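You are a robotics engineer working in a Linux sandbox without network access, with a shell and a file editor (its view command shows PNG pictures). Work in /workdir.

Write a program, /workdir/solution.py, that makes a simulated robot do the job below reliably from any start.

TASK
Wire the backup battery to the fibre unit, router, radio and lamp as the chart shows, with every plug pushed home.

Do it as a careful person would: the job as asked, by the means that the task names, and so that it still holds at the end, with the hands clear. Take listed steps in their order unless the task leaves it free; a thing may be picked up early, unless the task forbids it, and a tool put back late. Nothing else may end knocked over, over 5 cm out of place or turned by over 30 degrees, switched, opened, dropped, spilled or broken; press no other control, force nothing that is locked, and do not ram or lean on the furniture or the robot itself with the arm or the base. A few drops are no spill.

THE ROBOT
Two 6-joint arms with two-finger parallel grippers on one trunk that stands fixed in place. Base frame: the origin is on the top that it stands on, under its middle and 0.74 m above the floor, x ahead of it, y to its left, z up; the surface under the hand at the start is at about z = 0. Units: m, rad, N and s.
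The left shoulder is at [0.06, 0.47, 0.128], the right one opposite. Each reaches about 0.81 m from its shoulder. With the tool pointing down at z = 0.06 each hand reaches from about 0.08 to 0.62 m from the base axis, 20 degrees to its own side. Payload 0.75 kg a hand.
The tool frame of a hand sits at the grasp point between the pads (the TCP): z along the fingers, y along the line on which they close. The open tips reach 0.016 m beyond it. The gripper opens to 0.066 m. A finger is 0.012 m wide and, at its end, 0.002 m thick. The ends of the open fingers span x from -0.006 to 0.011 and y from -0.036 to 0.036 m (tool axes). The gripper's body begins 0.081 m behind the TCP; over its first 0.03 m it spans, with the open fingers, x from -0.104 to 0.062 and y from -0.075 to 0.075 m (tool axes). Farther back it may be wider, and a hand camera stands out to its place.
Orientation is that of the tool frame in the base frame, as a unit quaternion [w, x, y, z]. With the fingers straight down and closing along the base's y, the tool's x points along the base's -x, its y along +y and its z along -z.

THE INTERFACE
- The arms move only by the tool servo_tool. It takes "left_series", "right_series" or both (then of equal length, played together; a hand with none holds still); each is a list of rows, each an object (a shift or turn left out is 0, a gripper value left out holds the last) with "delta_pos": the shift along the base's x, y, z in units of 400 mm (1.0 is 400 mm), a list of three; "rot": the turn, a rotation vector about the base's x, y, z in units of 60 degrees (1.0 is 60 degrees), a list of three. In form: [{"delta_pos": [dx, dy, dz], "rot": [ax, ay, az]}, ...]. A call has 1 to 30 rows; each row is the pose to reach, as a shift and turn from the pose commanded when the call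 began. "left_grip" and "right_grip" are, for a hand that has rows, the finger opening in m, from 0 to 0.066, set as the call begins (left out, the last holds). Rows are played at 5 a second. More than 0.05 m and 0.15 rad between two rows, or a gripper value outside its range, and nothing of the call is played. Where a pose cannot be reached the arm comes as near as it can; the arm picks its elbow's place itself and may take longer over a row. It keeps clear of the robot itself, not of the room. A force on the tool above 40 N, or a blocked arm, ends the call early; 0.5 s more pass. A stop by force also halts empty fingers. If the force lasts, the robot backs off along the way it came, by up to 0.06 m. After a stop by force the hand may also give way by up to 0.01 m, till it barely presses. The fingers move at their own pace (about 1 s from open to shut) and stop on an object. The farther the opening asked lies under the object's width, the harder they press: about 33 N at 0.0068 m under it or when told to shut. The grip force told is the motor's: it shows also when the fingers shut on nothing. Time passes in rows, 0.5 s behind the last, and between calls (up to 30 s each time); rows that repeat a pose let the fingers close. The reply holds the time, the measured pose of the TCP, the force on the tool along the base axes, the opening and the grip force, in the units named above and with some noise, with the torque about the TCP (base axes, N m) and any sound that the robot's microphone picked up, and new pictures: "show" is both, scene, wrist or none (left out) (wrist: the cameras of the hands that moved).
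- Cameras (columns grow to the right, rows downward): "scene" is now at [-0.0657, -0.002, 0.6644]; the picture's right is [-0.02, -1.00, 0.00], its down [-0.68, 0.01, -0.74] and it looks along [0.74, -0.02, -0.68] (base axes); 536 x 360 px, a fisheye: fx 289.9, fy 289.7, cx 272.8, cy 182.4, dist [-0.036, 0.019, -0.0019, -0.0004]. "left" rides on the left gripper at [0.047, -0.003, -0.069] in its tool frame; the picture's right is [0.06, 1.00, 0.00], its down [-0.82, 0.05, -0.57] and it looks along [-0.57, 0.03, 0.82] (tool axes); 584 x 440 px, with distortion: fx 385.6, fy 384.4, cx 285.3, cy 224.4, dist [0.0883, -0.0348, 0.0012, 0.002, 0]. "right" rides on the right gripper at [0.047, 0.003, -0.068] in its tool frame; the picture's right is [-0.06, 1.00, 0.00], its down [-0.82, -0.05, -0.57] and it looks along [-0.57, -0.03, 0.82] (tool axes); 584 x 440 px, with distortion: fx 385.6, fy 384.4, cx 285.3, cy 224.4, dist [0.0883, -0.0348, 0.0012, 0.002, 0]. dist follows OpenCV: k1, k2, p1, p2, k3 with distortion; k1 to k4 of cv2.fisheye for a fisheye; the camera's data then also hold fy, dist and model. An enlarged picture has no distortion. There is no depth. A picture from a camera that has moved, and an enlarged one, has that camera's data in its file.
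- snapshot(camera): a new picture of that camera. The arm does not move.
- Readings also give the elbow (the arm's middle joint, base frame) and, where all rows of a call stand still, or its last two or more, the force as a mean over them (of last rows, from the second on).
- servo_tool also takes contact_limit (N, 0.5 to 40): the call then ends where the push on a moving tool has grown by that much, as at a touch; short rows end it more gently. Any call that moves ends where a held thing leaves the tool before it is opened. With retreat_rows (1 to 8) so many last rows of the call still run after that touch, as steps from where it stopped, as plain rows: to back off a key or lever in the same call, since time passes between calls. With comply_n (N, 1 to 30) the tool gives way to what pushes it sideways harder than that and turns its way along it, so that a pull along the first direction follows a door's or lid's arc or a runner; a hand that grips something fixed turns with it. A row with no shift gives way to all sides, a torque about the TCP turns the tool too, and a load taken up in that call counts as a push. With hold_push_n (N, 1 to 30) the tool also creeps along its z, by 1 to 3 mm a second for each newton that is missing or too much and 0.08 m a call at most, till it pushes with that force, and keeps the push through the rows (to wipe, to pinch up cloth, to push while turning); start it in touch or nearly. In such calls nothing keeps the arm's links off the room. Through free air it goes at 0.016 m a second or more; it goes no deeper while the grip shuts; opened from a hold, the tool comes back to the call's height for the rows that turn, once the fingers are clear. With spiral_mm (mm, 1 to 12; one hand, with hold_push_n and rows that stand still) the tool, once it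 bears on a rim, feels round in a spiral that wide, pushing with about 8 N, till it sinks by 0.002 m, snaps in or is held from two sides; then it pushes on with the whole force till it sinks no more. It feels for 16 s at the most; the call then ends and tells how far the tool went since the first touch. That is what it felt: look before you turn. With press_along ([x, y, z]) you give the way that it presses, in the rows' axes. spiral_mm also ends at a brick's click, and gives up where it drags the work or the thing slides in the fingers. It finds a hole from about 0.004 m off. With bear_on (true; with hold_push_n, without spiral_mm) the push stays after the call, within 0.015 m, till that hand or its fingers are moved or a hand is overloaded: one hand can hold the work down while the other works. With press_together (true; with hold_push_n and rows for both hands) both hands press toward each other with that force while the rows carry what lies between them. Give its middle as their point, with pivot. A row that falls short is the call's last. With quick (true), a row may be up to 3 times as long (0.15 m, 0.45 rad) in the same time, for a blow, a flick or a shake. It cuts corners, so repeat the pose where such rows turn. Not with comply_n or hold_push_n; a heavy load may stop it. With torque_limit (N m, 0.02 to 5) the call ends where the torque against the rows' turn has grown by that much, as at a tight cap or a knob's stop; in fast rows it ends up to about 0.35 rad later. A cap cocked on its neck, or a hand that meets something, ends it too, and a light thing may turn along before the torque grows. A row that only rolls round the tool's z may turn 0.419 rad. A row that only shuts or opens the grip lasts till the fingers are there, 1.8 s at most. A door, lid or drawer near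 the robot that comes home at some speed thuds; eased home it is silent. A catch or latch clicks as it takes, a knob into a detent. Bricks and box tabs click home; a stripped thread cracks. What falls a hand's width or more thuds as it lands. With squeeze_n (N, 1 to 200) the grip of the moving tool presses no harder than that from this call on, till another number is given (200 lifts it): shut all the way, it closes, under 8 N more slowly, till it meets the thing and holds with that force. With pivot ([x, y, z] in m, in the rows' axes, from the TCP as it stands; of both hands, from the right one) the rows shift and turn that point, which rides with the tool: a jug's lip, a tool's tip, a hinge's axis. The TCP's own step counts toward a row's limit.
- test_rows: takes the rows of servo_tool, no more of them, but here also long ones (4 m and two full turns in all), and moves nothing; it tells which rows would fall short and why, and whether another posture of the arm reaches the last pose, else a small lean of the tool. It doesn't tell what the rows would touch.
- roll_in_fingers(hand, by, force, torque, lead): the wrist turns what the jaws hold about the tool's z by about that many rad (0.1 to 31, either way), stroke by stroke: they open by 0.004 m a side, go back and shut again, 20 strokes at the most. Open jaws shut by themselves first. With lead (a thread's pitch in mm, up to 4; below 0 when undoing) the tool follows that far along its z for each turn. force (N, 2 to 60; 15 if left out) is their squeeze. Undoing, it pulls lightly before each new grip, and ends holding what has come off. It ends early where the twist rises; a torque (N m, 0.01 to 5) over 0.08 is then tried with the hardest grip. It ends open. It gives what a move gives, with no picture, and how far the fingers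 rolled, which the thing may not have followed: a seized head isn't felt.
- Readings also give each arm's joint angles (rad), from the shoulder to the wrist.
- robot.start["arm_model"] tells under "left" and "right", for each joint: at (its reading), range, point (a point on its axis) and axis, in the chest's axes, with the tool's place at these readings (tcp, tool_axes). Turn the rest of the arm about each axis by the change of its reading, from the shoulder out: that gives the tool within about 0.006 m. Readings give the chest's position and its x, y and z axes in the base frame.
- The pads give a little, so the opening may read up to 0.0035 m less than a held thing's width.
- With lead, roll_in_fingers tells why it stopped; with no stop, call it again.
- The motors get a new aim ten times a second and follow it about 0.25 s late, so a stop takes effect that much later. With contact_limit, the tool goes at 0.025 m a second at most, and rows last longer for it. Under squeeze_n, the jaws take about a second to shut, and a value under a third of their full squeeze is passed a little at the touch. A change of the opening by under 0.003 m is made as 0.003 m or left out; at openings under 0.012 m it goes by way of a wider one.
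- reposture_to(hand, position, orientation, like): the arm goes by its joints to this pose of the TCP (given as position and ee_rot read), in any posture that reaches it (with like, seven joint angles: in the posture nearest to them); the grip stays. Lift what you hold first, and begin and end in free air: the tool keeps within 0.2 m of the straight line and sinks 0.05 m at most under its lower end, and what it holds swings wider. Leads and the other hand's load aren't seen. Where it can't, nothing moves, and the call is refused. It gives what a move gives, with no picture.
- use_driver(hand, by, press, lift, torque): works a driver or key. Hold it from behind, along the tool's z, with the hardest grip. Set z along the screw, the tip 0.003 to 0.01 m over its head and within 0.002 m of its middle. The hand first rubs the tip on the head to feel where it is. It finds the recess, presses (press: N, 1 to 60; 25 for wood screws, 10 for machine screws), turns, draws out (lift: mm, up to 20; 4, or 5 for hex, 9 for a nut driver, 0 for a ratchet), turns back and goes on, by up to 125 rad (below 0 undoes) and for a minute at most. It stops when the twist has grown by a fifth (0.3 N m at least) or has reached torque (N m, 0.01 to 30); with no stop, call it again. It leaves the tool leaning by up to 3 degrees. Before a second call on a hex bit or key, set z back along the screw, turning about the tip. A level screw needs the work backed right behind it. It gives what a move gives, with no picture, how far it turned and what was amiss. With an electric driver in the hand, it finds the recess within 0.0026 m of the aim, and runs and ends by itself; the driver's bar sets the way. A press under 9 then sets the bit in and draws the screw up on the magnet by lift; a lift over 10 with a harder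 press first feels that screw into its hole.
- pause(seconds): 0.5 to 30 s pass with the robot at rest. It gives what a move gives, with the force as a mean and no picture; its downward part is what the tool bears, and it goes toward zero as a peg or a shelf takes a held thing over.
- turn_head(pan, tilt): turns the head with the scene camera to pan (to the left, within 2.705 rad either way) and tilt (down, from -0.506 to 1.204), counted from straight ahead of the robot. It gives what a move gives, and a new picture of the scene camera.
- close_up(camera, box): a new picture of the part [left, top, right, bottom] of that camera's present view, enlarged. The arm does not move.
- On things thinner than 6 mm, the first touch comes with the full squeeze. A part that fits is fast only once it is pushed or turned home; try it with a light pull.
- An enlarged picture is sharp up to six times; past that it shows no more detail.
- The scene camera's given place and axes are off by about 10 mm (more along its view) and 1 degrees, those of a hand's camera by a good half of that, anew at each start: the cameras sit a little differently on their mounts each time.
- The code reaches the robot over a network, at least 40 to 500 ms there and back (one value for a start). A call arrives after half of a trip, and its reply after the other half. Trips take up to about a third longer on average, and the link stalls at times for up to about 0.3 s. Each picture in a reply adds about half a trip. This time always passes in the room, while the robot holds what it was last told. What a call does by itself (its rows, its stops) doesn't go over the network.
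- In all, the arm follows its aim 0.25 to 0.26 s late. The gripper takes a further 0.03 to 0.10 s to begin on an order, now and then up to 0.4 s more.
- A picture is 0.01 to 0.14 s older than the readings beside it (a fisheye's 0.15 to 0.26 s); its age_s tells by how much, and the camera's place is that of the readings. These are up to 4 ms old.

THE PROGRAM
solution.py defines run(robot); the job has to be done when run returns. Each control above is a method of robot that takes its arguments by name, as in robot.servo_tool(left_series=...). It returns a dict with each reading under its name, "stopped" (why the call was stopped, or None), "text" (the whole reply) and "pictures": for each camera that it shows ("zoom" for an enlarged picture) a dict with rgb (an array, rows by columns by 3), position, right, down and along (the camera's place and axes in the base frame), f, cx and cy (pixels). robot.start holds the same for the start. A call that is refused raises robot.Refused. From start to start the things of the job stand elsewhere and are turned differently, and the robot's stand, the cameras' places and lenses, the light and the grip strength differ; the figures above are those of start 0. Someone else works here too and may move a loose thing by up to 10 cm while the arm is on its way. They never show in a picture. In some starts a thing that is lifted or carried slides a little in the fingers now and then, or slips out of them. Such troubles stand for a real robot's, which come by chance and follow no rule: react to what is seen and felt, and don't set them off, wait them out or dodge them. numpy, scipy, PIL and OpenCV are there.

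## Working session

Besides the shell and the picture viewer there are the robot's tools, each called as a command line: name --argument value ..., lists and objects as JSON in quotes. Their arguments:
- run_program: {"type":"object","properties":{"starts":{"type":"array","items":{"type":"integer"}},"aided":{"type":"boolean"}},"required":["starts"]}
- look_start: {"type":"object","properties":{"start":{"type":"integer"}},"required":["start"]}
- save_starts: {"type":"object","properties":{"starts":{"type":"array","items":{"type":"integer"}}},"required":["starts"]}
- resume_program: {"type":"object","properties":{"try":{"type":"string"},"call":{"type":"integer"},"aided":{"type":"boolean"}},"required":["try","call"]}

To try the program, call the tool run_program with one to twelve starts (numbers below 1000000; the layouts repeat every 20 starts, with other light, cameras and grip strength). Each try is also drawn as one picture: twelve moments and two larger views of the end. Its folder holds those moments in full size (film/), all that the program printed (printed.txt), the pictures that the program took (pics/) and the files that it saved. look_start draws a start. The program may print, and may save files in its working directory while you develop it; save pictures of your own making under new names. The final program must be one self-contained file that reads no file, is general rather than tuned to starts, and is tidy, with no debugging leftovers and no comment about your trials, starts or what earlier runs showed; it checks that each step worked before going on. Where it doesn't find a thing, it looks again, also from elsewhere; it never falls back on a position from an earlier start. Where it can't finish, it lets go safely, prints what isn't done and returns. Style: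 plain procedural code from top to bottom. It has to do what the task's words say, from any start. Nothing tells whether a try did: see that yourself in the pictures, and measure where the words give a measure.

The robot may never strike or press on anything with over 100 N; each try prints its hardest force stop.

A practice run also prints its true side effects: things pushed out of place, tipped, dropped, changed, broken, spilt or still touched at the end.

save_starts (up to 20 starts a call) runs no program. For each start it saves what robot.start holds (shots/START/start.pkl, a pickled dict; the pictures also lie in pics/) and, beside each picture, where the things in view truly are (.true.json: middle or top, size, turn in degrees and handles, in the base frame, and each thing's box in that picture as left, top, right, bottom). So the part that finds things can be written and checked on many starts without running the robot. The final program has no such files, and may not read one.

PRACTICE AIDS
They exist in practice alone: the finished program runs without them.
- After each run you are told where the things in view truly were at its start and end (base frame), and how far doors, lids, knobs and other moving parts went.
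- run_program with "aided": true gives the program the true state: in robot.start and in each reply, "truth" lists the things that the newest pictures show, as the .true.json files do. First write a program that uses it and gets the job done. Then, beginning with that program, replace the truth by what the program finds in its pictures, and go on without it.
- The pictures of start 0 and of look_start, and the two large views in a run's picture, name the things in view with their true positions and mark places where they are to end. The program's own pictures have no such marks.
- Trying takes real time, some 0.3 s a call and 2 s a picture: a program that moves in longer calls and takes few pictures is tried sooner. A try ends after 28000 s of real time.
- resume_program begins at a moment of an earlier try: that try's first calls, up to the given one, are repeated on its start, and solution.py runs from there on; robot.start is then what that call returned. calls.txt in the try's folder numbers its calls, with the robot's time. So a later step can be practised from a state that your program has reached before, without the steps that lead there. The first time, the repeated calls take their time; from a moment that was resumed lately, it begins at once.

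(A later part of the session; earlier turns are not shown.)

```bash
cd /workdir && cat src/p8_push.py src/p4_room.py
```

```text
# ---------------------------------------------------------------- pushing a plug into its socket

# How far a socket may be from where it is thought to be: seen whole, and seen half hidden by the plug.
CLEAR_SPREAD = [0.003] * 3 + [0.03] * 3
HIDDEN_SPREAD = [0.00001, 0.002, 0.002] + [0.0002] * 3
HOME_GAP = 0.0007
# The sideways force (N) that each push adds for every metre that the fingers are off the socket's axis, and its limit.
STEERING, MOST_ASIDE = 1200.0, 5.0


def sight(job, hand, plug, socket, reach, spread):
    """Look at the socket past a plug, given in the tool's frame; gives the socket as seen, and how the plug stands to it."""
    view = close_up(job, hand, placed(box([0.0], *[(-0.011 - reach, 0.011 + reach)] * 2), socket.place, socket.axes))
    if view is None:
        raise Setback('the socket of the %s is out of view' % socket.name)
    pose = placed(plug.place, *view.tool), view.tool[1] @ plug.axes
    covers = ([placed(corners, *view.tool) for corners in fingers(opening(job, hand))]
              + [placed(corners, *pose) for corners in (plug_body(plug.kind), plug_tip(plug.kind))])
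    parts, inwards, ray = socket_parts(socket.kind), socket.axes[:, 0], unit(socket.place - view.place)
    if spread is CLEAR_SPREAD:
        fit = fit_socket(view, socket, reach, covers)
    else:
        _, place = slide_shape(view, parts, socket.place, socket.axes, reach, 40, covers=covers)
        place = place - ray * ((place - socket.place) @ inwards) / (ray @ inwards)
        fit = fit_shape(view, parts, place, socket.axes, spread, 10, covers)
    seen = altered(socket, **vars(fit))
    seen.ray = ray @ seen.axes
    seen.miss = (placed([BODY / 2 + KINDS[plug.kind].length, 0, 0], *pose) - seen.place) @ seen.axes
    seen.slant = pose[1][:, 0] @ seen.axes
    # Once the tip is in the hole, the upper rim of the body tells how far it has yet to go.
    half = KINDS[plug.kind].body[1] / 2
    rim = (placed([BODY / 2, 0, half], *pose) - seen.place) @ seen.axes
    seen.gap = (rim[2] - half) * seen.ray[0] / seen.ray[2] - rim[0]
    trace(' sight', seen.share, 'miss', seen.miss * 1000, 'gap', seen.gap * 1000, np.degrees(turn_vector(seen.axes.T @ pose[1])), 'at', seen.place * 1000, np.degrees(turn_vector(seen.axes @ INWARDS)), 'F', job.reading[hand + '_contact_force'])
    if seen.share < 0.35:
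        raise Setback('the socket of the %s is not in sight' % socket.name)
    return seen


def pose_before(job, hand, held, socket, gap):
    """The tool pose that puts the held plug's tip at a gap from the socket, leant about the tip if the arm needs it."""
    place, axes = tool_for(*plug_before(socket, gap), held)
    tip = placed(held.tip, place, axes)
    for _ in range(2):
        axes = lean_to_reach(job, hand, tip - axes @ held.tip, axes)
    return tip - axes @ held.tip, axes


def tip_from(job, hand, held, socket):
    """Where the readings put the held plug's tip, in the socket's axes."""
    return (placed(held.tip, *tool_pose(job, hand)) - socket.place) @ socket.axes


def press(job, hand, held, socket, push, aside=(0.0, 0.0)):
    """Aim the joints so that the tip, on the socket's axis, bears in and aside with these forces; gives whether it may."""
    place, axes = tool_for(*plug_before(socket, -tip_from(job, hand, held, socket)[0] - 0.0001 * min(push, 10)), held)
    joints = inverse(hand, place, axes)
    jacobian, force = forward(hand, joints)[2], socket.axes @ np.r_[push, aside]
    job.way[hand] = joint_ways(jacobian, socket.axes[:, 0])
    torques = jacobian.T @ np.r_[force, np.cross(axes @ held.tip, force)]
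    aim = joints + SAG + job.trim[hand] + FRICTION * job.way[hand] + torques / STIFFNESS
    try:
        play(job, hand, list(np.linspace(job.aim[hand], aim, 5)[1:]) + [aim])
    except Setback:
        if 'left the tool' in job.reading['stopped']:
            raise
        trace('press stopped', push, job.reading['stopped'][:70])
        return False
    return True


def check_hold(job, hand, held, socket):
    """Look at the held plug again, and make sure that it can be pushed home as it is held."""
    held, length = held_now(job, hand, held), KINDS[held.kind].length
    place, axes = tool_for(*plug_before(socket, -length), held)
    deep_enough = held.place[2] < (0.018 if held.kind == 'round' else 0.0195)
    tip_ahead = held.tip[0] < -length - 0.006
    leans_back = held.axes[2, 0] > np.sin(np.radians(6.5))
    if not (deep_enough and tip_ahead and leans_back and feasible(job, hand, place, axes, -0.01)):
        raise Setback('the %s plug sits badly in the fingers' % held.colour)
    return held


def approach(job, hand, held, socket, deeper):
    """Bring the tip up to the hole in short steps, looking after each; gives the plug as held and the socket as seen."""
    behind, _, above = (job.mount[hand].place - held.tip) @ held.axes
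    clear = np.clip(-0.014 * behind / above, 0.018, 0.045)
    travel(job, hand, *pose_before(job, hand, held, socket, clear + 0.012), heights=CARRY_HEIGHTS, pace=0.02)
    held = held_now(job, hand, held)
    seen = altered(socket, place=sight(job, hand, held, socket, 0.022, CLEAR_SPREAD).place)
    for gap, reach in ((clear + 0.006, 0.01), (clear, 0.005)):
        nudge(job, hand, *pose_before(job, hand, held, seen, gap), pace=0.002, gain=0.8)
        seen = sight(job, hand, held, seen, reach, CLEAR_SPREAD)
    socket.place, socket.axes = seen.place, seen.axes
    held = check_hold(job, hand, held, seen)
    seen.place = seen.place + seen.axes @ seen.ray * deeper / seen.ray[0]
    for gap, gain in ((0.7 * clear, 0.6), (0.011, 0.5), (0.007, 0.35), (0.003, 0.3)):
        nudge(job, hand, *pose_before(job, hand, held, seen, gap), pace=0.001 if gap < 0.012 else 0.002, gain=gain)
        seen = sight(job, hand, held, seen, 0.004, HIDDEN_SPREAD)
    move(job, hand, pose_before(job, hand, held, seen, -0.0015), pace=0.001)
    return held, seen


def settle_on_tip(seen):
    """A tip that is in the hole shows how far along the line of sight the socket truly is."""
    shift = seen.ray * seen.miss[2] / seen.ray[2]
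    seen.place, seen.miss = seen.place + seen.axes @ shift, seen.miss - shift


def drive_in(job, hand, held, seen):
    """Push harder and harder, steering the plug straight; gives the socket as seen at the end."""
    now, length = held, KINDS[held.kind].length
    aside, was_home, allowed = np.zeros(2), False, True
    for push in range(5, 27, 3):
        now = held_now(job, hand, now)
        seen = sight(job, hand, now, seen, 0.003, HIDDEN_SPREAD)
        seen.inside = min(seen.miss[0], length - seen.gap) > 0.28 * length
        seen.home = was_home and seen.gap < HOME_GAP
        slid = (held.place - now.place) @ held.axes[:, 0]
        trace('drive', push - 3, aside, seen.inside, 'slid', slid * 1000)
        trace_state(job, held=held, seen=seen)
        if seen.home or slid > 0.002 or not allowed or push > 23:
            break
        if seen.inside:
            settle_on_tip(seen)
        elif push > 14 or np.linalg.norm(seen.miss[1:]) > (0.003 if push == 5 else 0.0016):
            break
        was_home = seen.inside and seen.gap < HOME_GAP
        grip_off = seen.miss[1:] - (BODY / 2 + length - PUSH_GRIP) * seen.slant[1:]
        aside = np.clip(aside - STEERING * grip_off * (not was_home), -MOST_ASIDE, MOST_ASIDE)
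        allowed = press(job, hand, held, seen, push, aside)
    return seen


def insert(job, grip, held, socket):
    """Put the held plug into its socket, push it as far as the grip allows, and let go."""
    hand, deeper = grip.hand, SOCKETS[socket.name][2]
    held.axes = held.axes @ turn(X * np.radians(grip.lean))
    socket.axes, socket.hand = job.tilt[hand] @ job.board.axes @ INWARDS, hand
    for _ in range(5):
        held, seen = approach(job, hand, held, socket, deeper)
        job.holding, socket.filled = 'plugged', True
        seen = drive_in(job, hand, held, seen)
        press(job, hand, held, seen, 0.0)
        if seen.inside:
            socket.pushes = 2 if seen.home else 0
            return let_go(job, hand)
        # The tip stood on the plate, which shows how far off the plate truly is.
        deeper += np.clip(seen.miss[0] - 0.0005, -0.0007, 0.0007)
        job.holding, socket.filled = 'loose', False
        move(job, hand, pose_before(job, hand, held, seen, 0.015), pace=0.003)
    raise Setback('the %s plug does not find the hole of the %s' % (held.colour, socket.name))


def inspect(job, socket):
    """Look at a socket with the empty hand; gives it as seen, with the plug that sits in it, or None if none does."""
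    hand, kind, colour = socket.hand, socket.kind, socket.colour
    grip = stances(job, socket, COLLAR_GRIP, LEANS, [hand])[0]
    place, axes = push_pose(job, socket, grip, -KINDS[kind].length, COLLAR_GRIP)
    travel(job, hand, place - axes[:, 2] * 0.025, axes, grip=0.036, heights=CARRY_HEIGHTS)
    home, axes = plug_before(socket, 0.002 - KINDS[kind].length)
    view = close_up(job, hand, placed(box(*[(-0.026, 0.026)] * 2, [0.0]), home, axes))
    covers = [placed(corners, *view.tool) for corners in fingers(opening(job, hand))]
    plug = SimpleNamespace(share=0.0)
    for cocked in (0 * Y, -0.15 * Y, 0.15 * Z, -0.15 * Z, 0.15 * Y):
        _, place = slide_shape(view, [(plug_body(kind), MIX[colour])], home, axes @ turn(cocked), 0.011, 40,
                               np.linspace(-0.008, 0.008, 5), covers)
        fit = fit_plug(view, colour, kind, place, axes @ turn(cocked), [0.004] * 3 + [0.03, 0.07, 0.07], covers)
        plug = max(plug, fit, key=lambda candidate: candidate.share)
        if plug.share > 0.85:
            break
    plug.axes = rolled_like(plug.axes, axes)
    tip = (placed([BODY / 2 + KINDS[kind].length, 0, 0], plug.place, plug.axes) - socket.place) @ axes
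    trace('inspect', socket.name, vars(grip), plug.share, tip * 1000, np.degrees(turn_vector(axes.T @ plug.axes)))
    if plug.share < 0.5 or np.abs(tip[1:]).max() > 0.01 or not has_colour(view, plug):
        return None
    seen = sight(job, hand, in_tool(view, plug), socket, 0.007, HIDDEN_SPREAD)
    if abs(seen.miss[1]) > 0.002 or abs(seen.miss[2]) > 0.004:
        return None
    settle_on_tip(seen)
    seen.plug, seen.grip = plug, grip
    return seen


def push_from_behind(job, seen):
    """Shut the fingers on the collar of a plug that is not yet home, and push on the back of its body."""
    hand, inwards = seen.hand, seen.axes[:, 0]
    collar = placed(COLLAR_GRIP * X, seen.plug.place, seen.plug.axes)
    straight = altered(seen.plug, place=collar - inwards * COLLAR_GRIP, axes=seen.axes)
    place, axes = grip_pose(straight, altered(seen.grip, roll=seen.grip.lean), COLLAR_GRIP)
    place = place + axes[:, 2] * 0.001
    set_grip(job, hand, 0.03)
    move(job, hand, (place - inwards * 0.01 - axes[:, 2] * 0.015, axes), (place - inwards * 0.01, axes), pace=0.004)
    for short in (0.006, 0.003, 0.0, 0.0, 0.0, 0.0):
        nudge(job, hand, place - inwards * short, axes, pace=0.001, gain=0.5)
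        if np.linalg.norm(tool_pose(job, hand)[0] - place) < 0.002:
            break
    held = in_tool(SimpleNamespace(tool=tool_pose(job, hand)), straight)
    job.holding = 'plugged'
    set_grip(job, hand, 0.0)
    trace('behind', opening(job, hand), (tool_pose(job, hand)[0] - place) @ seen.axes * 1000)
    trace_state(job, held=held, seen=seen)
    if not 0.004 < opening(job, hand) < 0.0085:
        raise Setback('the fingers missed the collar of the %s plug' % held.colour)
    aside = np.zeros(2)
    for push in (6, 10, 14, 17, 20, 23, 26):
        trace(' behind', push, tip_from(job, hand, held, seen) * 1000, aside, job.reading[hand + '_contact_force'])
        aside = np.clip(aside - STEERING * tip_from(job, hand, held, seen)[1:] * [0.7, 0.3], -MOST_ASIDE, MOST_ASIDE)
        if not press(job, hand, held, seen, push, aside):
            break
    trace(' behind end', tip_from(job, hand, held, seen) * 1000, job.reading[hand + '_contact_force'])
    press(job, hand, held, seen, 0.0)
    let_go(job, hand, 0.026)


# ---------------------------------------------------------------- keeping clear of the things on the board

# Boxes in the board's frame (its origin lies under the middle of the battery's face): x from, y from, x to, y to, top.
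OBSTACLES = np.array([[-0.13, -0.106, 0.0, 0.106, 0.108],      # battery
                      [-0.074, -0.062, -0.056, 0.062, 0.149],  # its handle
                      [-0.06, 0.13, 0.0, 0.27, 0.106],         # radio
                      [-0.047, 0.236, -0.043, 0.252, 0.15],    # its aerial
                      [-0.047, 0.229, -0.043, 0.24, 0.19],
                      [-0.046, 0.229, -0.046, 0.229, 0.23],
                      [-0.09, 0.305, -0.005, 0.387, 0.153],    # lamp
                      [-0.09, -0.39, 0.0, 0.39, 0.070],        # router, fibre unit and the lamp's foot
                      [-0.095, -0.275, -0.075, -0.15, 0.162],  # the router's aerials
                      *([-0.3, -0.202, -0.09 - 0.36 * top, 0.21, top]  # the chart, which leans back
                        for top in np.linspace(0.16, 0.41, 14))])
HAND = np.concatenate([box((-0.015, 0.017), (-0.035, 0.035), [-0.025]),
                       box((-0.022, 0.03), (-0.05, 0.0, 0.05), [-0.06]),
                       box((-0.03, 0.005, 0.04), np.linspace(-0.075, 0.075, 9), (-0.081, -0.11)),
                       box((-0.04, -0.055, -0.07, -0.085), (-0.022, 0.0, 0.022), [-0.099]),
                       box([-0.104], (-0.022, 0.0, 0.022), (-0.11, -0.13)),
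                       box([0.065], (-0.022, 0.022), (-0.065, -0.1))])


def clearance(job, hand, place, axes):
    """How far hand and arm keep off the table and the things on the board, beyond the room that errors need."""
    arm = arm_points(job, hand, place, axes)
    points = np.r_[(placed(HAND, place, job.tilt[hand].T @ axes) - job.board.place) @ job.board.axes, arm]
    room = np.r_[0.002 + 0.06 * np.linalg.norm(HAND, axis=1), np.full(len(arm), ARM_RADIUS)]
    beyond = np.maximum(points[:, None] - OBSTACLES[:, 2:], 0)
    beyond[..., :2] = np.maximum(beyond[..., :2], OBSTACLES[:, :2] - points[:, None, :2])
    return np.min(np.minimum(np.linalg.norm(beyond, axis=2).min(1), points[:, 2]) - room)


def feasible(job, hand, place, axes, slack=0.0):
    """Whether the hand can take this pose, with so much reach and half as much room to spare."""
    return reachable(hand, place, axes, slack, 0.06 + 5 * slack) and clearance(job, hand, place, axes) > slack / 2


def travel(job, hand, place, axes, grip=None, heights=(0.10, 0.14, 0.18, 0.22), pace=0.035):
    """Go up, across and down to a pose, no higher than it takes to keep clear; the other arm makes way first."""
    if job.busy not in (None, hand):
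        park(job, job.busy)
    job.busy = hand
    start, start_axes = tool_pose(job, hand)
    for height in heights:
        poses = [(np.r_[start[:2], max(start[2], height)], start_axes), (np.r_[place[:2], max(place[2], height)], axes),
                 (place, axes)]
        path = [forward(hand, joints)[:2] for joints in joint_path(job, hand, poses[:2], 0.02)]
        if all(clearance(job, hand, *pose) > 0 for pose in path if pose[0][2] > height - 0.005):
            break
    move(job, hand, *poses, pace=pace, grip=grip)


def park_pose(hand):
    return np.array([0.42, 0.46 * SIDE[hand], 0.22]), hand_axes(100 * SIDE[hand])


def park(job, hand):
    job.busy = hand
    travel(job, hand, *park_pose(hand), heights=(0.14, 0.18, 0.22))
    take_command(job, hand, *park_pose(hand))
    job.trim[hand], job.busy = np.zeros(6), None
```

```bash
cd /workdir && cat src/p5_table.py src/p6_board.py
```

```text
# ---------------------------------------------------------------- finding the leads on the table

COLOURS = (*MIX, 'glare')
BOARD_EDGE = 0.022
TABLE_EDGES = (0.29, 0.58)
# The ways a plug may lie: level, on its edge, rolled or pitched.
TILTS = (0 * X, np.pi / 2 * X, 0.52 * X, -0.52 * X, 1.05 * X, -1.05 * X, 0.35 * Y, -0.35 * Y)
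# Where to look for a plug, counted from where it should be: outwards in long steps, and later in between.
SEARCH_STEPS = [0.075 * step for step in sorted(range(-14, 15), key=lambda step: abs(step) + 3.5 * (step % 2))]


def colour_of(rgb):
    """The number of the lead colour that each pixel is nearest to; in glare, orange and yellow both look cream."""
    red, green, blue = np.moveaxis(np.asarray(rgb, float), -1, 0)
    cream = (green > np.maximum(190, 0.87 * red)) & (blue > 0.6 * red) & (blue < 0.83 * green)
    return np.select([blue > 1.35 * red, cream, blue > 0.68 * red, green - blue > 0.7 * (red - blue)],
                     [COLOURS.index(name) for name in ('blue', 'glare', 'white', 'yellow')], COLOURS.index('orange'))


def lead_colours(rgb, wood):
    """The number of the colour in each pixel, or -1 where it does not stand out from the wood."""
    colours, ratio = colour_of(rgb), rgb / (wood + 1.0)
    return np.where(np.where(colours == COLOURS.index('blue'), ratio[..., 2] > 1.3, ratio[..., :2].mean(-1) > 1.27), colours, -1)


def table_map(job, hand, view, middle, half, level=0.0):
    """The table round a point as seen from above, 1 mm a cell: the cells, which are seen, and the lead colour in each."""
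    xs, ys = (middle[k] + np.arange(-half[k], half[k], 0.001) for k in (0, 1))
    cells = np.stack(np.meshgrid(xs, ys, [level + 0.005], indexing='ij'), -1)[:, :, 0]
    pixels = project(view, cells)
    free = np.ones(view.rgb.shape[:2], np.uint8)
    for corners in fingers(opening(job, hand)):
        longer = np.r_[corners, corners[4:] + (corners[4:] - corners[:4]) * 0.3]
        cv2.fillConvexPoly(free, np.clip(hull_of(view, placed(longer, *view.tool))[1], -9000, 9000).astype(np.int32), 0)
    for socket in [socket for socket in job.sockets.values() if socket.filled]:
        corners = placed(box((-0.045, 0.0), *[(-0.013, 0.013)] * 2), socket.place, socket.axes)
        cv2.fillConvexPoly(free, np.clip(hull_of(view, corners)[1], -9000, 9000).astype(np.int32), 0)
    free = cv2.erode(free, np.ones((7, 7)), borderValue=0)
    ahead, across, _ = np.moveaxis((cells - job.board.place) @ job.board.axes, -1, 0)
    seen = (sample(free, pixels) > 0) & (ahead > BOARD_EDGE) & (ahead < TABLE_EDGES[0]) & (np.abs(across) < TABLE_EDGES[1])
    rgb = sample(view.rgb, pixels)
    if seen.any():
        rgb[~seen] = np.median(rgb[seen], axis=0)
    return SimpleNamespace(cells=cells, seen=seen, colours=np.where(seen, lead_colours(rgb, cv2.medianBlur(rgb, 51)), -1))


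def plug_guesses(table, colour):
    """Where the map holds something of this colour with the outline of a plug, the likeliest first."""
    own = (table.colours == COLOURS.index(colour)).astype(np.float32)
    own_or_hidden = np.maximum(own, 0.5 * ((table.colours >= 0) | ~table.seen)).astype(np.float32)
    x, y = np.mgrid[-30:31, -30:31]
    scores, angles = [], np.arange(0, 360, 10)
    for angle in angles:
        along, across = x * heading(angle)[0] + y * heading(angle)[1], abs(y * heading(angle)[0] - x * heading(angle)[1])
        body, collar = (abs(along) < 13) & (across < 5.5), (abs(along + 22) < 6) & (across < 2.5)
        flanks, ahead = (abs(along) < 18) & (abs(across - 12.5) < 2), (abs(along - 22) < 5) & (across < 7)
        scores.append(cv2.filter2D(own_or_hidden, -1, body / body.sum(), borderType=cv2.BORDER_CONSTANT)
                      + cv2.filter2D(own, -1, 0.3 * (body / body.sum() + collar / collar.sum() - ahead / ahead.sum())
                                     - flanks / flanks.sum(), borderType=cv2.BORDER_CONSTANT))
    best, guesses = np.max(scores, 0), []
    while best.max() > 1.1 and len(guesses) < 6:
        row, column = np.unravel_index(best.argmax(), best.shape)
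        guesses.append(SimpleNamespace(place=table.cells[row, column], score=best.max(),
                                       axes=turn(Z * np.radians(angles[np.argmax(scores, 0)[row, column]]))))
        cv2.circle(best, (int(column), int(row)), 30, 0, -1)
    return guesses


def fit_plug(view, colour, kind, place, axes, spread, covers, reaches=(12, 8, 5, 3, 2)):
    fit = SimpleNamespace(place=place, axes=axes)
    for mix, contrast, stage in ((MIX[colour], 20, reaches), (ANY_MIX, 12, (3, 2, 2))):
        fit = fit_shape(view, [(plug_body(kind), mix)], fit.place, fit.axes, spread, contrast,
                        [*covers, placed(plug_collar(0.0005), fit.place, fit.axes)], stage)
    return SimpleNamespace(colour=colour, kind=kind, **vars(fit))


def has_colour(view, plug):
    """Whether enough of the body shows the plug's colour; another lead or glare may lie over it."""
    points = placed(box(np.linspace(-0.012, 0.012, 9), np.linspace(-0.005, 0.005, 7), (-0.002, 0.002)), plug.place, plug.axes)
    colours = colour_of(sample(view.smooth, project(view, points)[None]))
    return np.mean(colours == COLOURS.index(plug.colour)) > 0.25 * max(0.4, np.mean(colours != COLOURS.index('glare')))


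def is_backwards(view, plug):
    """Whether the lead runs on from where the metal tip should be, rather than from behind the body."""
    fan = np.array([[(x, y * max(0.002, x / 2 - 0.01), 0.0) for y in np.linspace(-1, 1, 9)] for x in np.linspace(0.02, 0.034, 15)])
    wood, shares = np.median(view.rgb[::8, ::8], axis=(0, 1)), []
    for end in (1, -1):
        pixels = project(view, placed(end * fan, plug.place, plug.axes))
        own = lead_colours(sample(view.smooth, pixels), wood) == COLOURS.index(plug.colour)
        shares.append(np.where(np.all((pixels > 0) & (pixels < view.rgb.shape[1::-1]), -1), own, 0.5).max(1).mean())
    return shares[0] > shares[1] + 0.35


def match_plug(view, colour, kind, place, axes, reach, covers):
    """Fit a whole plug near a pose; its score counts body, collar and tip, and favours one that lies level on the table."""
    parts = [(plug_body(kind), MIX[colour]), (plug_collar(), MIX[colour]), (plug_tip(kind), METAL_MIX)]
    span = np.linalg.norm(place - view.place)
    spread = [0.05 * span] * 3 + [0.03 if kind == 'round' else 0.1, 0.06, 0.1]
    _, slid = slide_shape(view, parts, place, axes, reach, 40, np.linspace(-1, 1, 9) * (0.01 + 0.07 * span), covers)
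    fit = fit_shape(view, parts, slid, axes, spread, 20, covers, (12, 8, 5))
    plug = fit_plug(view, colour, kind, fit.place, fit.axes, spread, covers, (3, 2))
    covers = [*covers, placed(plug_body(kind), plug.place, plug.axes)]
    collar, metal = (slide_shape(view, [part], plug.place, plug.axes, 0.0005, 25, covers=covers)[0] for part in parts[1:])
    off_table = max(0.0, abs(plug.place[2] - place[2] - 0.003) - 0.004 - 0.06 * span)
    plug.score = (plug.share + 0.4 * metal + 0.3 * collar - 15 * off_table
                  - 0.35 * min(abs(plug.axes[2, 1]), 0.4) - 0.2 * abs(plug.axes[2, 0]))
    return plug


def best_match(view, colour, kinds, place, bearing, reach, covers):
    """The kind and tilt of plug that fit best near a pose, with how far that kind leads over the others."""
    fits = []
    for count, vector in enumerate(TILTS):
        fits += [match_plug(view, colour, kind, place, turn(Z * np.radians(bearing)) @ turn(vector), reach, covers)
                 for kind in kinds if kind != 'round' or not vector[0]]
        plug = max(fits, key=lambda fit: fit.score)
        # A flat plug on its edge looks much like a round one, so that is always tried.
        if plug.score > 1.42 and count:
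            break
    plug.lead = plug.score - max([fit.score for fit in fits if fit.kind != plug.kind], default=0.0)
    return plug


def recognise_plug(job, hand, guess, colour, kinds):
    """Enlarge a guess; gives the plug there, or None."""
    view = close_up(job, hand, guess.place + box(*[(-0.033, 0.033)] * 2, [0.0]))
    if view is None:
        return None
    covers = [placed(corners, *view.tool) for corners in fingers(opening(job, hand))]
    plug = SimpleNamespace(score=-np.inf)
    for reach, turned in ((0.006, 0), (0.014, 0), (0.014, 14), (0.014, -14)):
        match = best_match(view, colour, kinds, guess.place, bearing_of(guess.axes) + turned, reach, covers)
        if is_backwards(view, match):
            match = best_match(view, colour, kinds, guess.place, bearing_of(guess.axes) + turned + 180, reach, covers)
        plug = max(plug, match, key=lambda fit: fit.score)
        if plug.score > 1.1:
            break
    trace('recognise', colour, plug.kind, plug.score, plug.share, 'lead', plug.lead, plug.place, 'bearing', bearing_of(plug.axes), 'tilt', np.degrees(np.arcsin(plug.axes[2, :2])), reach, turned)
    if plug.share < 0.5 or plug.score < 0.83 or not has_colour(view, plug):
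        return None
    # Its size tells only roughly how far off it is, but it cannot lie under the table's top.
    ray = plug.place - view.place
    lowest = 0.003 if np.linalg.norm(ray) > 0.2 else job.level[hand]
    plug.place = plug.place + ray * max(0.0, lowest - plug.place[2]) / ray[2]
    return plug


def look_down(job, across):
    """Look at the table from above, at this distance to the left; gives the hand that looks and the table's map."""
    hand = 'left' if across > (-0.03 if job.busy == 'left' else 0.03) else 'right'
    ahead, stand = job.board.place[0] + 0.16, SIDE[hand] * max(0.11, abs(across))
    for height in (0.32, 0.30, 0.28):
        pose = aim_camera(job, hand, np.array([ahead, stand, height]), (ahead - 0.005, across, 0), 50 * stand)
        if reachable(hand, *pose):
            break
    travel(job, hand, *pose, grip=0.066)
    return hand, table_map(job, hand, snapshot(job, hand), (ahead + 0.005, across), (0.16, 0.18))


def find_plug(job, socket):
    """Look over the table for a socket's loose plug, from where it is thought to lie outwards."""
    glimpsed, job.glimpsed = job.glimpsed, None
    if glimpsed:
        return glimpsed
    mate = job.sockets[socket.mate]
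    looks = [socket.lies + step for step in SEARCH_STEPS if abs(socket.lies + step - job.board.place[1]) < TABLE_EDGES[1]]
    for count, across in enumerate(looks):
        hand, table = look_down(job, across)
        guesses = plug_guesses(table, socket.colour)
        trace('look', hand, across, [np.r_[guess.place[:2], guess.score] for guess in guesses])
        for guess in sorted(guesses, key=lambda guess: (guess.score < 1.4, abs(guess.place[1] - socket.lies)))[:3]:
            plug = recognise_plug(job, hand, guess, socket.colour, sorted({socket.kind, mate.kind}))
            if plug and plug.lead > 0.15:
                if plug.kind == socket.kind:
                    return plug
            elif guess.score > 1.3 and np.abs(guess.place[1] - np.array(looks[:count + 1])).min() > 0.05:
                looks.insert(count + 1, guess.place[1])
            elif plug and (mate.filled or abs(plug.place[1] - socket.lies) < abs(plug.place[1] - mate.lies)):
                # Its tip does not tell which end this is, but the other end is elsewhere.
                plug.kind = socket.kind
                return plug
    raise Lost('no loose %s plug is in sight' % socket.colour)


# ---------------------------------------------------------------- the board and its sockets

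# Each socket's kind, its distance to the left of the battery's middle, and how much nearer its plate's glare makes it look.
SOCKETS = {'9 V': ('round', -0.075, 0.0011), '12 V': ('round', -0.025, 0.0011),
           'USB A': ('flat', 0.025, 0.0), 'USB B': ('flat', 0.075, 0.0),
           'router': ('round', -0.202, 0.0009), 'fibre unit': ('round', -0.346, 0.0),
           'radio': ('small', 0.198, 0.0002), 'lamp': ('round', 0.346, 0.0008)}
PORTS = tuple(SOCKETS)[:4]
SOCKET_HEIGHT = 0.042
INWARDS = np.diag([-1.0, -1.0, 1.0])


def match_ports(view, face):
    """How well and where a row of dark holes in light plates lies on the upright plane at this distance."""
    ys, zs = np.arange(-0.30, 0.26, 0.001), np.arange(0.01, 0.075, 0.001)
    cells = np.stack(np.meshgrid([face], ys, zs, indexing='ij'), -1)[0]
    light = sample(view.smooth.min(2), project(view, cells))
    scores = []
    for kind, across, _ in (SOCKETS[port] for port in PORTS):
        wide = round((KINDS[kind].plate[0] + KINDS[kind].hole[0]) * 250)
        rim = np.min([np.roll(light, step, (0, 1)) for step in ((wide, 0), (-wide, 0), (0, 5), (0, -5))], axis=0)
        spot = cv2.dilate(np.clip((rim - light) / (rim + 20), 0, 1), np.ones((3, 3)))
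        scores.append(np.roll(spot, -round(across * 1000), 0))
    total = np.sort(scores, axis=0)[:3].mean(0)
    return total.max(), cells[np.unravel_index(total.argmax(), total.shape)]


def find_board(job):
    """Find the battery's ports; the devices stand in a row with them."""
    for hand, stand, towards in (('left', 0.13, 0.0), ('right', -0.13, -0.03), ('left', 0.17, 0.07), ('right', -0.17, -0.1)):
        travel(job, hand, *aim_camera(job, hand, np.array([0.47, stand, 0.21]), (0.30, towards, 0.04), 15 * SIDE[hand]),
               grip=0.066)
        view = snapshot(job, hand)
        score, place = max((match_ports(view, face) for face in np.arange(0.23, 0.385, 0.005)), key=lambda match: match[0])
        parts = [(corners - Y * SOCKETS[port][1], mix) for port in PORTS for corners, mix in socket_parts(SOCKETS[port][0])]
        covers = [placed(corners, *view.tool) for corners in fingers(opening(job, hand))]
        fit = fit_shape(view, parts, place, INWARDS, [0.01] * 3 + [0.05] * 3, 15, covers, (4, 3, 2, 2))
        trace('board', score, place, fit.share, fit.place)
        if score > 0.25 and fit.share > 0.7:
            job.board = SimpleNamespace(place=fit.place * [1, 1, 0], axes=np.eye(3))
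            return
    raise Setback('the battery is not in sight')


def tool_for(place, axes, held):
    """The tool pose that puts what it holds, given in the tool's frame, at this pose."""
    tool_axes = axes @ held.axes.T
    return place - tool_axes @ held.place, tool_axes


def plug_before(socket, gap):
    """The pose of a plug whose tip is this far in front of the socket."""
    return socket.place - socket.axes[:, 0] * (gap + KINDS[socket.kind].length + BODY / 2), socket.axes


def find_hole(view, socket, reach):
    """How clearly and where, near a socket's place, a dark hole lies in a light plate."""
    size = np.array(KINDS[socket.kind].hole)
    steps = np.arange(-reach, reach, 0.0004)
    shifts = np.stack(np.meshgrid([0.0], steps, steps), -1).reshape(-1, 1, 3)
    hole, plate = (sample(view.smooth.min(2), project(view, placed(shifts + section(0, ring, ring[1] / 2), socket.place, socket.axes)))
                   for ring in (0.55 * size, size + 0.0045))
    light = np.percentile(plate, 20, axis=1)
    scores = (light - hole.max(1)) / (light + 20)
    return scores.max(), placed(shifts[scores > scores.max() - 0.05].mean(0)[0], socket.place, socket.axes)


def fit_socket(view, socket, reach, covers):
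    """Find a socket whose hole is in full view."""
    score, place = find_hole(view, socket, reach)
    parts = socket_parts(socket.kind)
    _, place = slide_shape(view, parts, place, socket.axes, 0.0015, 40, np.linspace(-reach, reach, 13), covers)
    fit = fit_shape(view, parts, place, socket.axes, [reach / 3] * 3 + [0.06] * 3, 10, covers, (6, 4, 3, 2, 2))
    trace(' hole', score)
    fit.share *= score > 0.4
    return fit


def look_at_socket(job, socket, reach):
    """Stand the empty hand in front of a socket, as it will hold the plug; gives the hand and the socket's fit."""
    hand = 'left' if socket.place[1] > 0.03 else 'right'
    axes = hand_axes(10 * SIDE[hand], 12)
    place = socket.place + [0.06, 0, 0.03]
    travel(job, hand, place, axes, grip=0.045, heights=(0.07, 0.1, 0.14, 0.18))
    view = close_up(job, hand, placed(box((-0.03, 0), *[(-0.016 - reach, 0.016 + reach)] * 2), socket.place, socket.axes))
    if view is None:
        raise Setback('the socket of the %s is out of view' % socket.name)
    return hand, fit_socket(view, socket, reach, [placed(corners, *view.tool) for corners in fingers(opening(job, hand))])


def find_sockets(job):
    """Look at each socket from near by, and lay the board's frame along them."""
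    job.sockets, fits = {}, {}
    for name in ('radio', 'lamp', 'USB B', 'USB A', '12 V', '9 V', 'router', 'fibre unit'):
        kind, across, _ = SOCKETS[name]
        socket = SimpleNamespace(name=name, kind=kind, axes=job.board.axes @ INWARDS, across=across, filled=False,
                                 place=placed([0, across, SOCKET_HEIGHT], job.board.place, job.board.axes))
        for reach in (0.016, 0.024):
            hand, fit = look_at_socket(job, socket, reach)
            trace('socket', name, fit.share, fit.place, np.degrees(turn_vector(fit.axes @ INWARDS)))
            if fit.share > 0.6:
                break
        else:
            raise Setback('the socket of the %s is not in sight' % name)
        socket.place = fit.place
        job.sockets[name] = socket
        fits.setdefault(hand, []).append(fit)
        offsets = np.array([known.across for known in job.sockets.values()])
        places = np.array([known.place for known in job.sockets.values()])
        spread = offsets - offsets.mean()
        job.board.axes = turn(-Z * (spread @ places[:, 0]) / (spread @ spread + 0.005))
        job.board.place = (places.mean(0) - job.board.axes[:, 1] * offsets.mean()) * [1, 1, 0]
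        # The sockets are level and of one height, so the slant and height at which a hand sees them tell its errors.
        for hand, seen in fits.items():
            job.tilt[hand] = turn(np.median([turn_vector(fit.axes @ INWARDS @ job.board.axes.T) for fit in seen], axis=0))
            job.level[hand] = np.median([fit.place[2] for fit in seen]) - SOCKET_HEIGHT


def calibrate_cameras(job):
    for hand in HANDS:
        for across in (0.40, 0.30, 0.22, 0.35):
            travel(job, hand, *aim_camera(job, hand, np.array([0.48, across * SIDE[hand], 0.28]),
                                          (0.46, across * SIDE[hand], 0), 20 * SIDE[hand]), grip=0.04, heights=(0.2,))
            set_grip(job, hand, 0.04)
            view = close_up(job, hand, placed(box((-0.015, 0.02), (-0.042, 0.042), [0.016]), *tool_pose(job, hand)))
            if calibrate_camera(job, hand, view):
                break
        else:
            raise Setback('the %s fingertips are not in sight' % hand)
```

```bash
cd /workdir && cat src/p2_cam.py src/p3_fit.py; cat trace.py dev/trace.py 2>/dev/null | head -120; cat dev/b.sh dev/sm.sh dev/tr.sh dev/pc.py
```

```text
# ---------------------------------------------------------------- the hand cameras

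def camera_of(job, hand, picture):
    """A picture with its lens, and its place corrected by what the fingertips showed."""
    tool, mount = tool_pose(job, hand), job.mount[hand]
    return SimpleNamespace(
        rgb=np.ascontiguousarray(picture['rgb']), smooth=cv2.GaussianBlur(picture['rgb'].astype(np.float32), (0, 0), 1.0),
        tool=tool, place=placed(mount.place + mount.error, *tool), axes=tool[1] @ mount.axes,
        focal=np.array([picture['f'], picture.get('fy', picture['f'])]),
        centre=np.array([picture['cx'], picture['cy']]), bend=picture.get('dist'))


def project(view, points):
    local = (np.asarray(points) - view.place) @ view.axes
    flat = local[..., :2] / np.maximum(local[..., 2:], 1e-3)
    if view.bend is not None:
        k1, k2, p1, p2, k3 = view.bend
        x, y = flat[..., 0], flat[..., 1]
        square = np.minimum(x * x + y * y, 1.5)
        gain = 1 + square * (k1 + square * (k2 + square * k3))
        flat = np.stack([x * gain + 2 * p1 * x * y + p2 * (square + 2 * x * x),
                         y * gain + 2 * p2 * x * y + p1 * (square + 2 * y * y)], -1)
    return flat * view.focal + view.centre


def sample(image, pixels):
    pixels = np.asarray(pixels, np.float32)
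    return cv2.remap(image, pixels[..., 0], pixels[..., 1], cv2.INTER_LINEAR, borderMode=cv2.BORDER_REPLICATE)


def snapshot(job, hand):
    return camera_of(job, hand, job.robot.snapshot(camera=hand)['pictures'][hand])


def close_up(job, hand, points):
    """An enlarged picture that holds these points, or None where they are out of view."""
    whole = altered(job.lens[hand])
    place, axes = tool_pose(job, hand)
    whole.place, whole.axes = place + axes @ (job.mount[hand].place + job.mount[hand].error), axes @ job.mount[hand].axes
    size = np.array(whole.rgb.shape[1::-1], float)
    pixels = project(whole, points)
    middle = (pixels.min(0) + pixels.max(0)) / 2
    if np.any(middle < 0) or np.any(middle > size):
        return None
    half = size / 2 * np.clip((np.ptp(pixels, axis=0) / size).max(), 0.18, 0.9)
    middle = np.clip(middle, half, size - half)
    box = np.clip(np.r_[middle - half, middle + half], 0, np.r_[size, size])
    return camera_of(job, hand, job.robot.close_up(camera=hand, box=box.tolist())['pictures']['zoom'])


def aim_camera(job, hand, place, target, yaw=0.0):
    """The tool pose that puts the camera at a place, looking at a target."""
    mount = job.mount[hand]
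    axes = hand_axes(yaw, -35)
    along, wanted = axes @ mount.axes[:, 2], unit(np.subtract(target, place))
    axes = turn(unit(np.cross(along, wanted)) * np.arccos(along @ wanted)) @ axes
    return place - axes @ mount.place, axes


def new_job(robot):
    job = SimpleNamespace(robot=robot, reading=robot.start, aim={}, way={}, trim={}, tilt={}, level={}, mount={}, lens={},
                          busy=None, holding=None, glimpsed=None, setbacks=0, changes=0, sockets={},
                          board=SimpleNamespace(place=0.33 * X, axes=np.eye(3)))
    for hand in HANDS:
        picture = robot.start['pictures'][hand]
        place, axes = tool_pose(job, hand)
        left, _, right = np.linalg.svd(np.c_[picture['right'], picture['down'], picture['along']])
        job.mount[hand] = SimpleNamespace(place=axes.T @ (picture['position'] - place), axes=axes.T @ left @ right,
                                          error=np.zeros(3))
        job.lens[hand] = camera_of(job, hand, picture)
        job.way[hand], job.trim[hand], job.tilt[hand] = np.zeros(6), np.zeros(6), np.eye(3)
    return job


# ---------------------------------------------------------------- fitting shapes to edges
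# A shape is a list of convex parts (corners, mix). The mix weighs red, green and blue so that the
# part is brighter than what lies around it; ANY_MIX stands for an edge of any colour.

ANY_MIX = (0.0, 0.0, 0.0)
HOLE_MIX = (-0.33, -0.33, -0.33)


def placed(corners, place, axes):
    return place + np.asarray(corners) @ axes.T


def box(xs, ys, zs):
    return np.array([[x, y, z] for x in xs for y in ys for z in zs], float)


def hull_of(view, corners):
    """The corners on the outline of a convex part, their pixels, and the outward normal of each side."""
    pixels = project(view, corners)
    ring = cv2.convexHull(pixels.astype(np.float32), returnPoints=False)[:, 0]
    sides = np.roll(pixels[ring], -1, axis=0) - pixels[ring]
    lengths = np.maximum(np.linalg.norm(sides, axis=1), 1e-9)
    return corners[ring], pixels[ring], sides[:, ::-1] * [1, -1] / lengths[:, None], lengths


def outline(view, parts, place, axes, spacing, covers):
    """Points on the outlines of the parts that nothing covers, with their outward normals and mixes."""
    hulls = [hull_of(view, placed(corners, place, axes)) for corners, _ in parts]
    covers, found = [hull_of(view, corners) for corners in covers], []
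    for hull, (_, mix) in zip(hulls, parts):
        ring, _, normals, lengths = hull
        marks = np.r_[0, np.cumsum(lengths)]
        along = np.arange(spacing / 2, min(marks[-1], 4000), spacing)
        side = np.searchsorted(marks, along) - 1
        share = ((along - marks[side]) / lengths[side])[:, None]
        points = ring[side] * (1 - share) + np.roll(ring, -1, axis=0)[side] * share
        pixels = project(view, points)
        shown = np.all((pixels > 3) & (pixels < np.array(view.rgb.shape[1::-1]) - 4), axis=1)
        for _, rim, outward, _ in covers + [other for other in hulls if other is not hull and mix is not HOLE_MIX]:
            shown &= ((pixels[:, None] - rim) * outward).sum(2).max(1) > 2.5
        found.append(np.c_[points, normals[side], np.tile(mix, (len(side), 1))][shown])
    return np.split(np.concatenate(found), [3, 5], axis=1)


def edge_strength(drop, mixes):
    return np.where(mixes.any(-1), (drop * mixes).sum(-1), 0.6 * np.linalg.norm(drop, axis=-1))


def slide_shape(view, parts, place, axes, reach, contrast, depths=(0.0,), covers=()):
    """Try the shape at all shifts across the line of sight; gives the share of edges met at the best, and its place."""
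    sight = unit(place - view.place)
    best = (0.0, place)
    for depth in depths:
        moved = place + depth * sight
        scale = view.focal[0] / ((moved - view.place) @ view.axes[:, 2])
        stride = max(1.5, reach * scale / 22)
        points, normals, mixes = outline(view, parts, moved, axes, max(0.0018 * scale, 3.0), covers)
        if len(points) < 8:
            continue
        pixels, normals = project(view, points), normals * (1 + stride)
        steps = np.arange(-reach * scale, reach * scale + stride, stride)
        shifts = np.stack(np.meshgrid(steps, steps), -1).reshape(-1, 1, 2)
        drop = sample(view.smooth, shifts + pixels - normals) - sample(view.smooth, shifts + pixels + normals)
        scores = np.clip(edge_strength(drop, mixes) / contrast, -0.3, 1).mean(1)
        if scores.max() > best[0]:
            best = (scores.max(), moved + view.axes[:, :2] @ shifts[scores.argmax(), 0] / scale)
    return best


def find_edges(view, pixels, normals, mixes, reach):
    """How far along each normal the strongest edge lies, and how strong it is."""
    steps = np.arange(-reach - 1.5, reach + 1.6, 0.5)
    profile = sample(view.smooth, pixels[:, None] + steps[:, None] * normals[:, None])
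    drop = edge_strength(profile[:, :-4] - profile[:, 4:], mixes[:, None])
    peak = (drop * (1 - 0.4 * (steps[2:-2] / reach) ** 2))[:, 1:-1].argmax(1) + 1
    before, at, after = (drop[np.arange(len(drop)), peak + k] for k in (-1, 0, 1))
    fine = np.clip(0.25 * (after - before) / np.maximum(2 * at - before - after, 1e-3), -0.5, 0.5)
    return steps[peak + 2] + fine, at


def fit_shape(view, parts, place, axes, spread, contrast, covers=(), reaches=(10, 7, 4, 3, 2, 2)):
    """Lay the outlines on the picture's edges; spread is how far place and turn may be off, in the shape's axes."""
    change, share = np.zeros(6), 0.0
    spread = np.array(spread, float)
    moved, turned = place, axes
    for reach in reaches:
        points, normals, mixes = outline(view, parts, moved, turned, 3.0, covers)
        if len(points) < 20:
            return SimpleNamespace(place=place, axes=axes, share=0.0)
        pixels = project(view, points)
        gaps, strength = find_edges(view, pixels, normals, mixes, reach)
        motions = list(axes.T) + [np.cross(axis, points - moved) for axis in axes.T]
        slopes = np.transpose([((project(view, points + 1e-5 * motion) - pixels) * normals).sum(1) / 1e-5
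                               for motion in motions])
        trust = np.clip(strength / contrast - 0.3, 0, 1)
        step = np.zeros(6)
        for width in (2.0, 1.0, 0.6, 0.5):
            weights = trust * np.maximum(0, 1 - ((gaps - slopes @ step) / (0.6 + width * reach)) ** 2) ** 2
            step = np.linalg.solve(slopes.T * weights @ slopes + np.diag(spread ** -2),
                                   slopes.T @ (weights * gaps) - change / spread ** 2)
        change += step
        moved, turned = place + axes @ change[:3], axes @ turn(change[3:])
        share = np.mean((trust > 0.1) * np.maximum(0, 1 - ((gaps - slopes @ step) / 2.5) ** 2))
    return SimpleNamespace(place=moved, axes=turned, share=share)


# ---------------------------------------------------------------- the shapes of fingers, plugs and sockets

FINGER = np.r_[box((-0.001, 0.009), (0.0, 0.0013), [0.016]), box((-0.0147, 0.0167), (0.0036, 0.0193), [-0.024])]
FINGER_MIX = (-1.0, 0.0, 1.0)
METAL_MIX = (-0.6, 0.0, 1.0)
MIX = {'blue': (-0.5, 0.0, 1.0), 'yellow': (0.5, 0.5, -0.6), 'orange': (1.0, 0.0, -0.6), 'white': (0.0, 0.0, 1.0)}
BODY = 0.028
# Widths and heights of the body, the metal tip, the socket's plate and its hole; then the tip's length.
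KINDS = {'round': SimpleNamespace(body=(0.01244, 0.01244), tip=(0.0055, 0.0055), plate=(0.014, 0.014),
                                  hole=(0.00625, 0.0061), length=0.0093),
         'flat': SimpleNamespace(body=(0.017, 0.010), tip=(0.012, 0.0045), plate=(0.022, 0.014),
                                 hole=(0.01305, 0.0054), length=0.009),
         'small': SimpleNamespace(body=(0.017, 0.010), tip=(0.0083, 0.0026), plate=(0.022, 0.014),
                                  hole=(0.00945, 0.0034), length=0.0065)}


def fingers(width):
    return [(FINGER + Y * width / 2) * [1, side, 1] for side in (1, -1)]


def section(x, size, radius, steps=4):
    """Points round a cross-section with rounded corners, square to the x axis."""
    angles = np.linspace(0, np.pi / 2, steps + 1)
    corner = np.c_[np.full(steps + 1, x), np.array(size) / 2 - radius + radius * np.c_[np.cos(angles), np.sin(angles)]]
    return np.concatenate([corner * [1, y, z] for y in (1, -1) for z in (1, -1)])


def plug_body(kind):
    """The body's corners; the plug's x points out of its tip, from the body's middle."""
    size, rounding, rings = np.array(KINDS[kind].body), 0.001 if kind == 'round' else 0.0018, []
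    for angle in np.linspace(0, np.pi / 2, 4):
        inset = rounding * (1 - np.cos(angle))
        radius = (size[0] / 2 if kind == 'round' else rounding) - inset
        rings.append(section(rounding * (1 - np.sin(angle)) - BODY / 2, size - 2 * inset, radius))
    rear = np.concatenate(rings)
    return np.r_[rear, section(BODY / 2, size, size[0] / 2) if kind == 'round' else rear * [-1, 1, 1]]


def plug_tip(kind):
    size, end = np.array(KINDS[kind].tip), BODY / 2 + KINDS[kind].length
    nose = size / 2 if kind == 'round' else size * [1, 0.5] - [0.0012, 0]
    return np.concatenate([section(x, across, across[0] / 2 if kind == 'round' else 0.0)
                           for x, across in ((BODY / 2, size), (end - 0.002, size), (end, nose))])


def plug_collar(margin=0.0):
    return np.concatenate([section(-BODY / 2 - behind, (2 * radius, 2 * radius), radius)
                           for behind, radius in ((0.0, 0.0036 + margin), (0.011, 0.00275 + 2 * margin))])


def socket_parts(kind):
    """The hole and the plate round it; the socket's x points into it."""
    sizes = KINDS[kind]
    return [(section(-0.0004, sizes.hole, sizes.hole[1] / 2 if kind == 'round' else 0.0, 8), HOLE_MIX),
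            (section(0, sizes.plate, 0.0), ANY_MIX)]


def calibrate_camera(job, hand, view):
    """Find the open fingertips against the table, and from them where the camera sits on the hand."""
    place, axes = view.tool
    parts = [(corners, FINGER_MIX) for corners in fingers(opening(job, hand))]
    _, guess = slide_shape(view, parts, place, axes, 0.016, 30, np.arange(-0.026, 0.027, 0.002))
    fit = fit_shape(view, parts, guess, axes, [0.003] * 3 + [0.004] * 3, 12)
    if fit.share > 0.7:
        job.mount[hand].error = job.mount[hand].error - axes.T @ (fit.place - place)
    return fit.share > 0.7



import pickle as _pickle, copy as _copy
class _Proxy:
    def __init__(self,robot,first=0):
        self._r=robot; self.start=robot.start; self.Refused=robot.Refused; self.n=first; self.t=robot.start.get('time_s',0); self.job=None; self.log=[]
    def __getattr__(self,k):
        f=getattr(self._r,k)
        def call(**kw):
            self.n+=1; r=f(**kw); self.t=r.get('time_s',self.t)
            if r.get('truth'):
                with open('truth.txt','a') as g: g.write('%d '%self.n+'; '.join('%s %s y%d t%d h%d'%(t['name'].replace(' plug',''),t['centre'],t['yaw'],t['tilt'],1000*(t['foot_top_z'][1]-t['foot_top_z'][0])) for t in r['truth'] if 'plug' in t['name'])+'\n')
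            return r
        return call
_P=[None]
def _fmt(a):
    if isinstance(a,(float,np.floating)): return '%.4g'%a if abs(a)>=0.1 else '%.3f'%a
    if isinstance(a,(np.ndarray,list,tuple)): return '['+' '.join(_fmt(b) for b in a)+']'
    return str(a)
def trace(*a):
    p=_P[0]
    with open('trace.txt','a') as f: f.write('%d %.0f '%(p.n,p.t)+' '.join(_fmt(b) for b in a)+'\n')
def trace_state(job,**kw):
    d={k:v for k,v in vars(job).items() if k not in('robot','reading','lens')}; d['reading']={k:v for k,v in job.reading.items() if k!='pictures'}
    d['lens']={h:SimpleNamespace(**{**vars(v),'rgb':np.zeros((440,584,0)),'smooth':None}) for h,v in job.lens.items()}
    _pickle.dump((d,kw),open('job_%d.pkl'%_P[0].n,'wb'))
def trace_servo(job,hand):
    r=job.reading
    with open('servo.txt','a') as f: f.write(' '.join('%.5f'%v for v in np.r_[_P[0].n,SIDE[hand],bool(r['stopped']),job.aim[hand],joints_now(job,hand),r[hand+'_contact_force'],r[hand+'_moment'],job.way[hand],job.trim[hand]])+'\n')
_new_job=new_job
def new_job(robot):
    _P[0]=_Proxy(robot); return _new_job(_P[0])
def load(robot,run,n):
    import glob
    d,kw=_pickle.load(open(glob.glob('/workdir/runs/%s*/job_%d.pkl'%(run,n))[0],'rb')); _P[0]=_Proxy(robot,n)
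    return SimpleNamespace(**d,robot=_P[0]),SimpleNamespace(**kw)
_attempt=attempt
def attempt(job,step,*a,tries):
    if _P[0].t>LIMIT and step is not park: return False
    return _attempt(job,step,*a,tries=tries)
LIMIT=2600
#!/bin/bash
cd /workdir; cat src/p*.py "${@/#/dev/}" > solution.py; python3 -c "exec(open('solution.py').read())" && (python3 -m pyflakes solution.py 2>/dev/null | head; true)
#!/bin/bash
# sm.sh RUN from to [extra pattern]: short summary of a run's trace
for d in /workdir/runs/$1*; do awk -v a=${2:-0} -v b=${3:-99999} '$1>=a && $1<=b' $d/trace.txt | grep -a "SETBACK\| shift \| pick \|behind end\|press stopped\|tip over$4" | sed -E "s/np.float64\(([^)]*)\)/\1/g; s/\{'hand': '(.)[a-z]*', 'facing': ([0-9]+), 'pitch': (-?[0-9]+), 'roll': (-?[0-9]+)[^}]*\}/\1 f\2 p\3 r\4/; s/stopped in row.*\):/:/; s/(0\.[0-9]{3})[0-9]/\1/g; s/^([0-9]+) [0-9]+/\1/" | cut -c1-125; done
#!/bin/bash
# tr.sh RUN colour : truth changes of one colour's plugs
grep -o "^[0-9]* \|$2 [a-z ]*\[[^;]*" /workdir/runs/$1*/truth.txt | tr '\n' ' ' | sed 's/ \([0-9]*\)  /\n\1 /g' | grep $2 | sed "s/$2 //g" | awk '{k=$0; sub(/^[0-9]* /,"",k); if(k!=p) print; p=k}'
# pc.py [-c n] [-s WxH] RUN:call,call ...   montage by call number
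import sys,os,cv2
sys.path.insert(0,'/workdir/dev')
from pv import listing
from mont import mont
a=sys.argv[1:]; cols=4; size=(438,330)
while a[0].startswith('-'):
    if a[0]=='-c': cols=int(a[1])
    if a[0]=='-s': size=tuple(map(int,a[1].split('x')))
    a=a[2:]
ims=[]
for x in a:
    run,cs=x.split(':'); L=listing(run)
    for c in cs.split(','):
        if '-' in c: lo,hi=map(int,c.split('-')); sel=[l for l in L if lo<=l[1]<=hi]
        else: sel=[min(L,key=lambda l:abs(l[1]-int(c)))]
        for t,c,f in sel:
            im=cv2.resize(cv2.imread(f),size,interpolation=cv2.INTER_AREA); s='%s c%d'%(run,c)
            cv2.putText(im,s,(3,14),0,0.5,(0,0,0),3); cv2.putText(im,s,(3,14),0,0.5,(0,255,255),1); ims.append(im)
if os.path.exists('/workdir/view/m.png'): os.remove('/workdir/view/m.png')
mont(ims,cols=cols,size=size)
```

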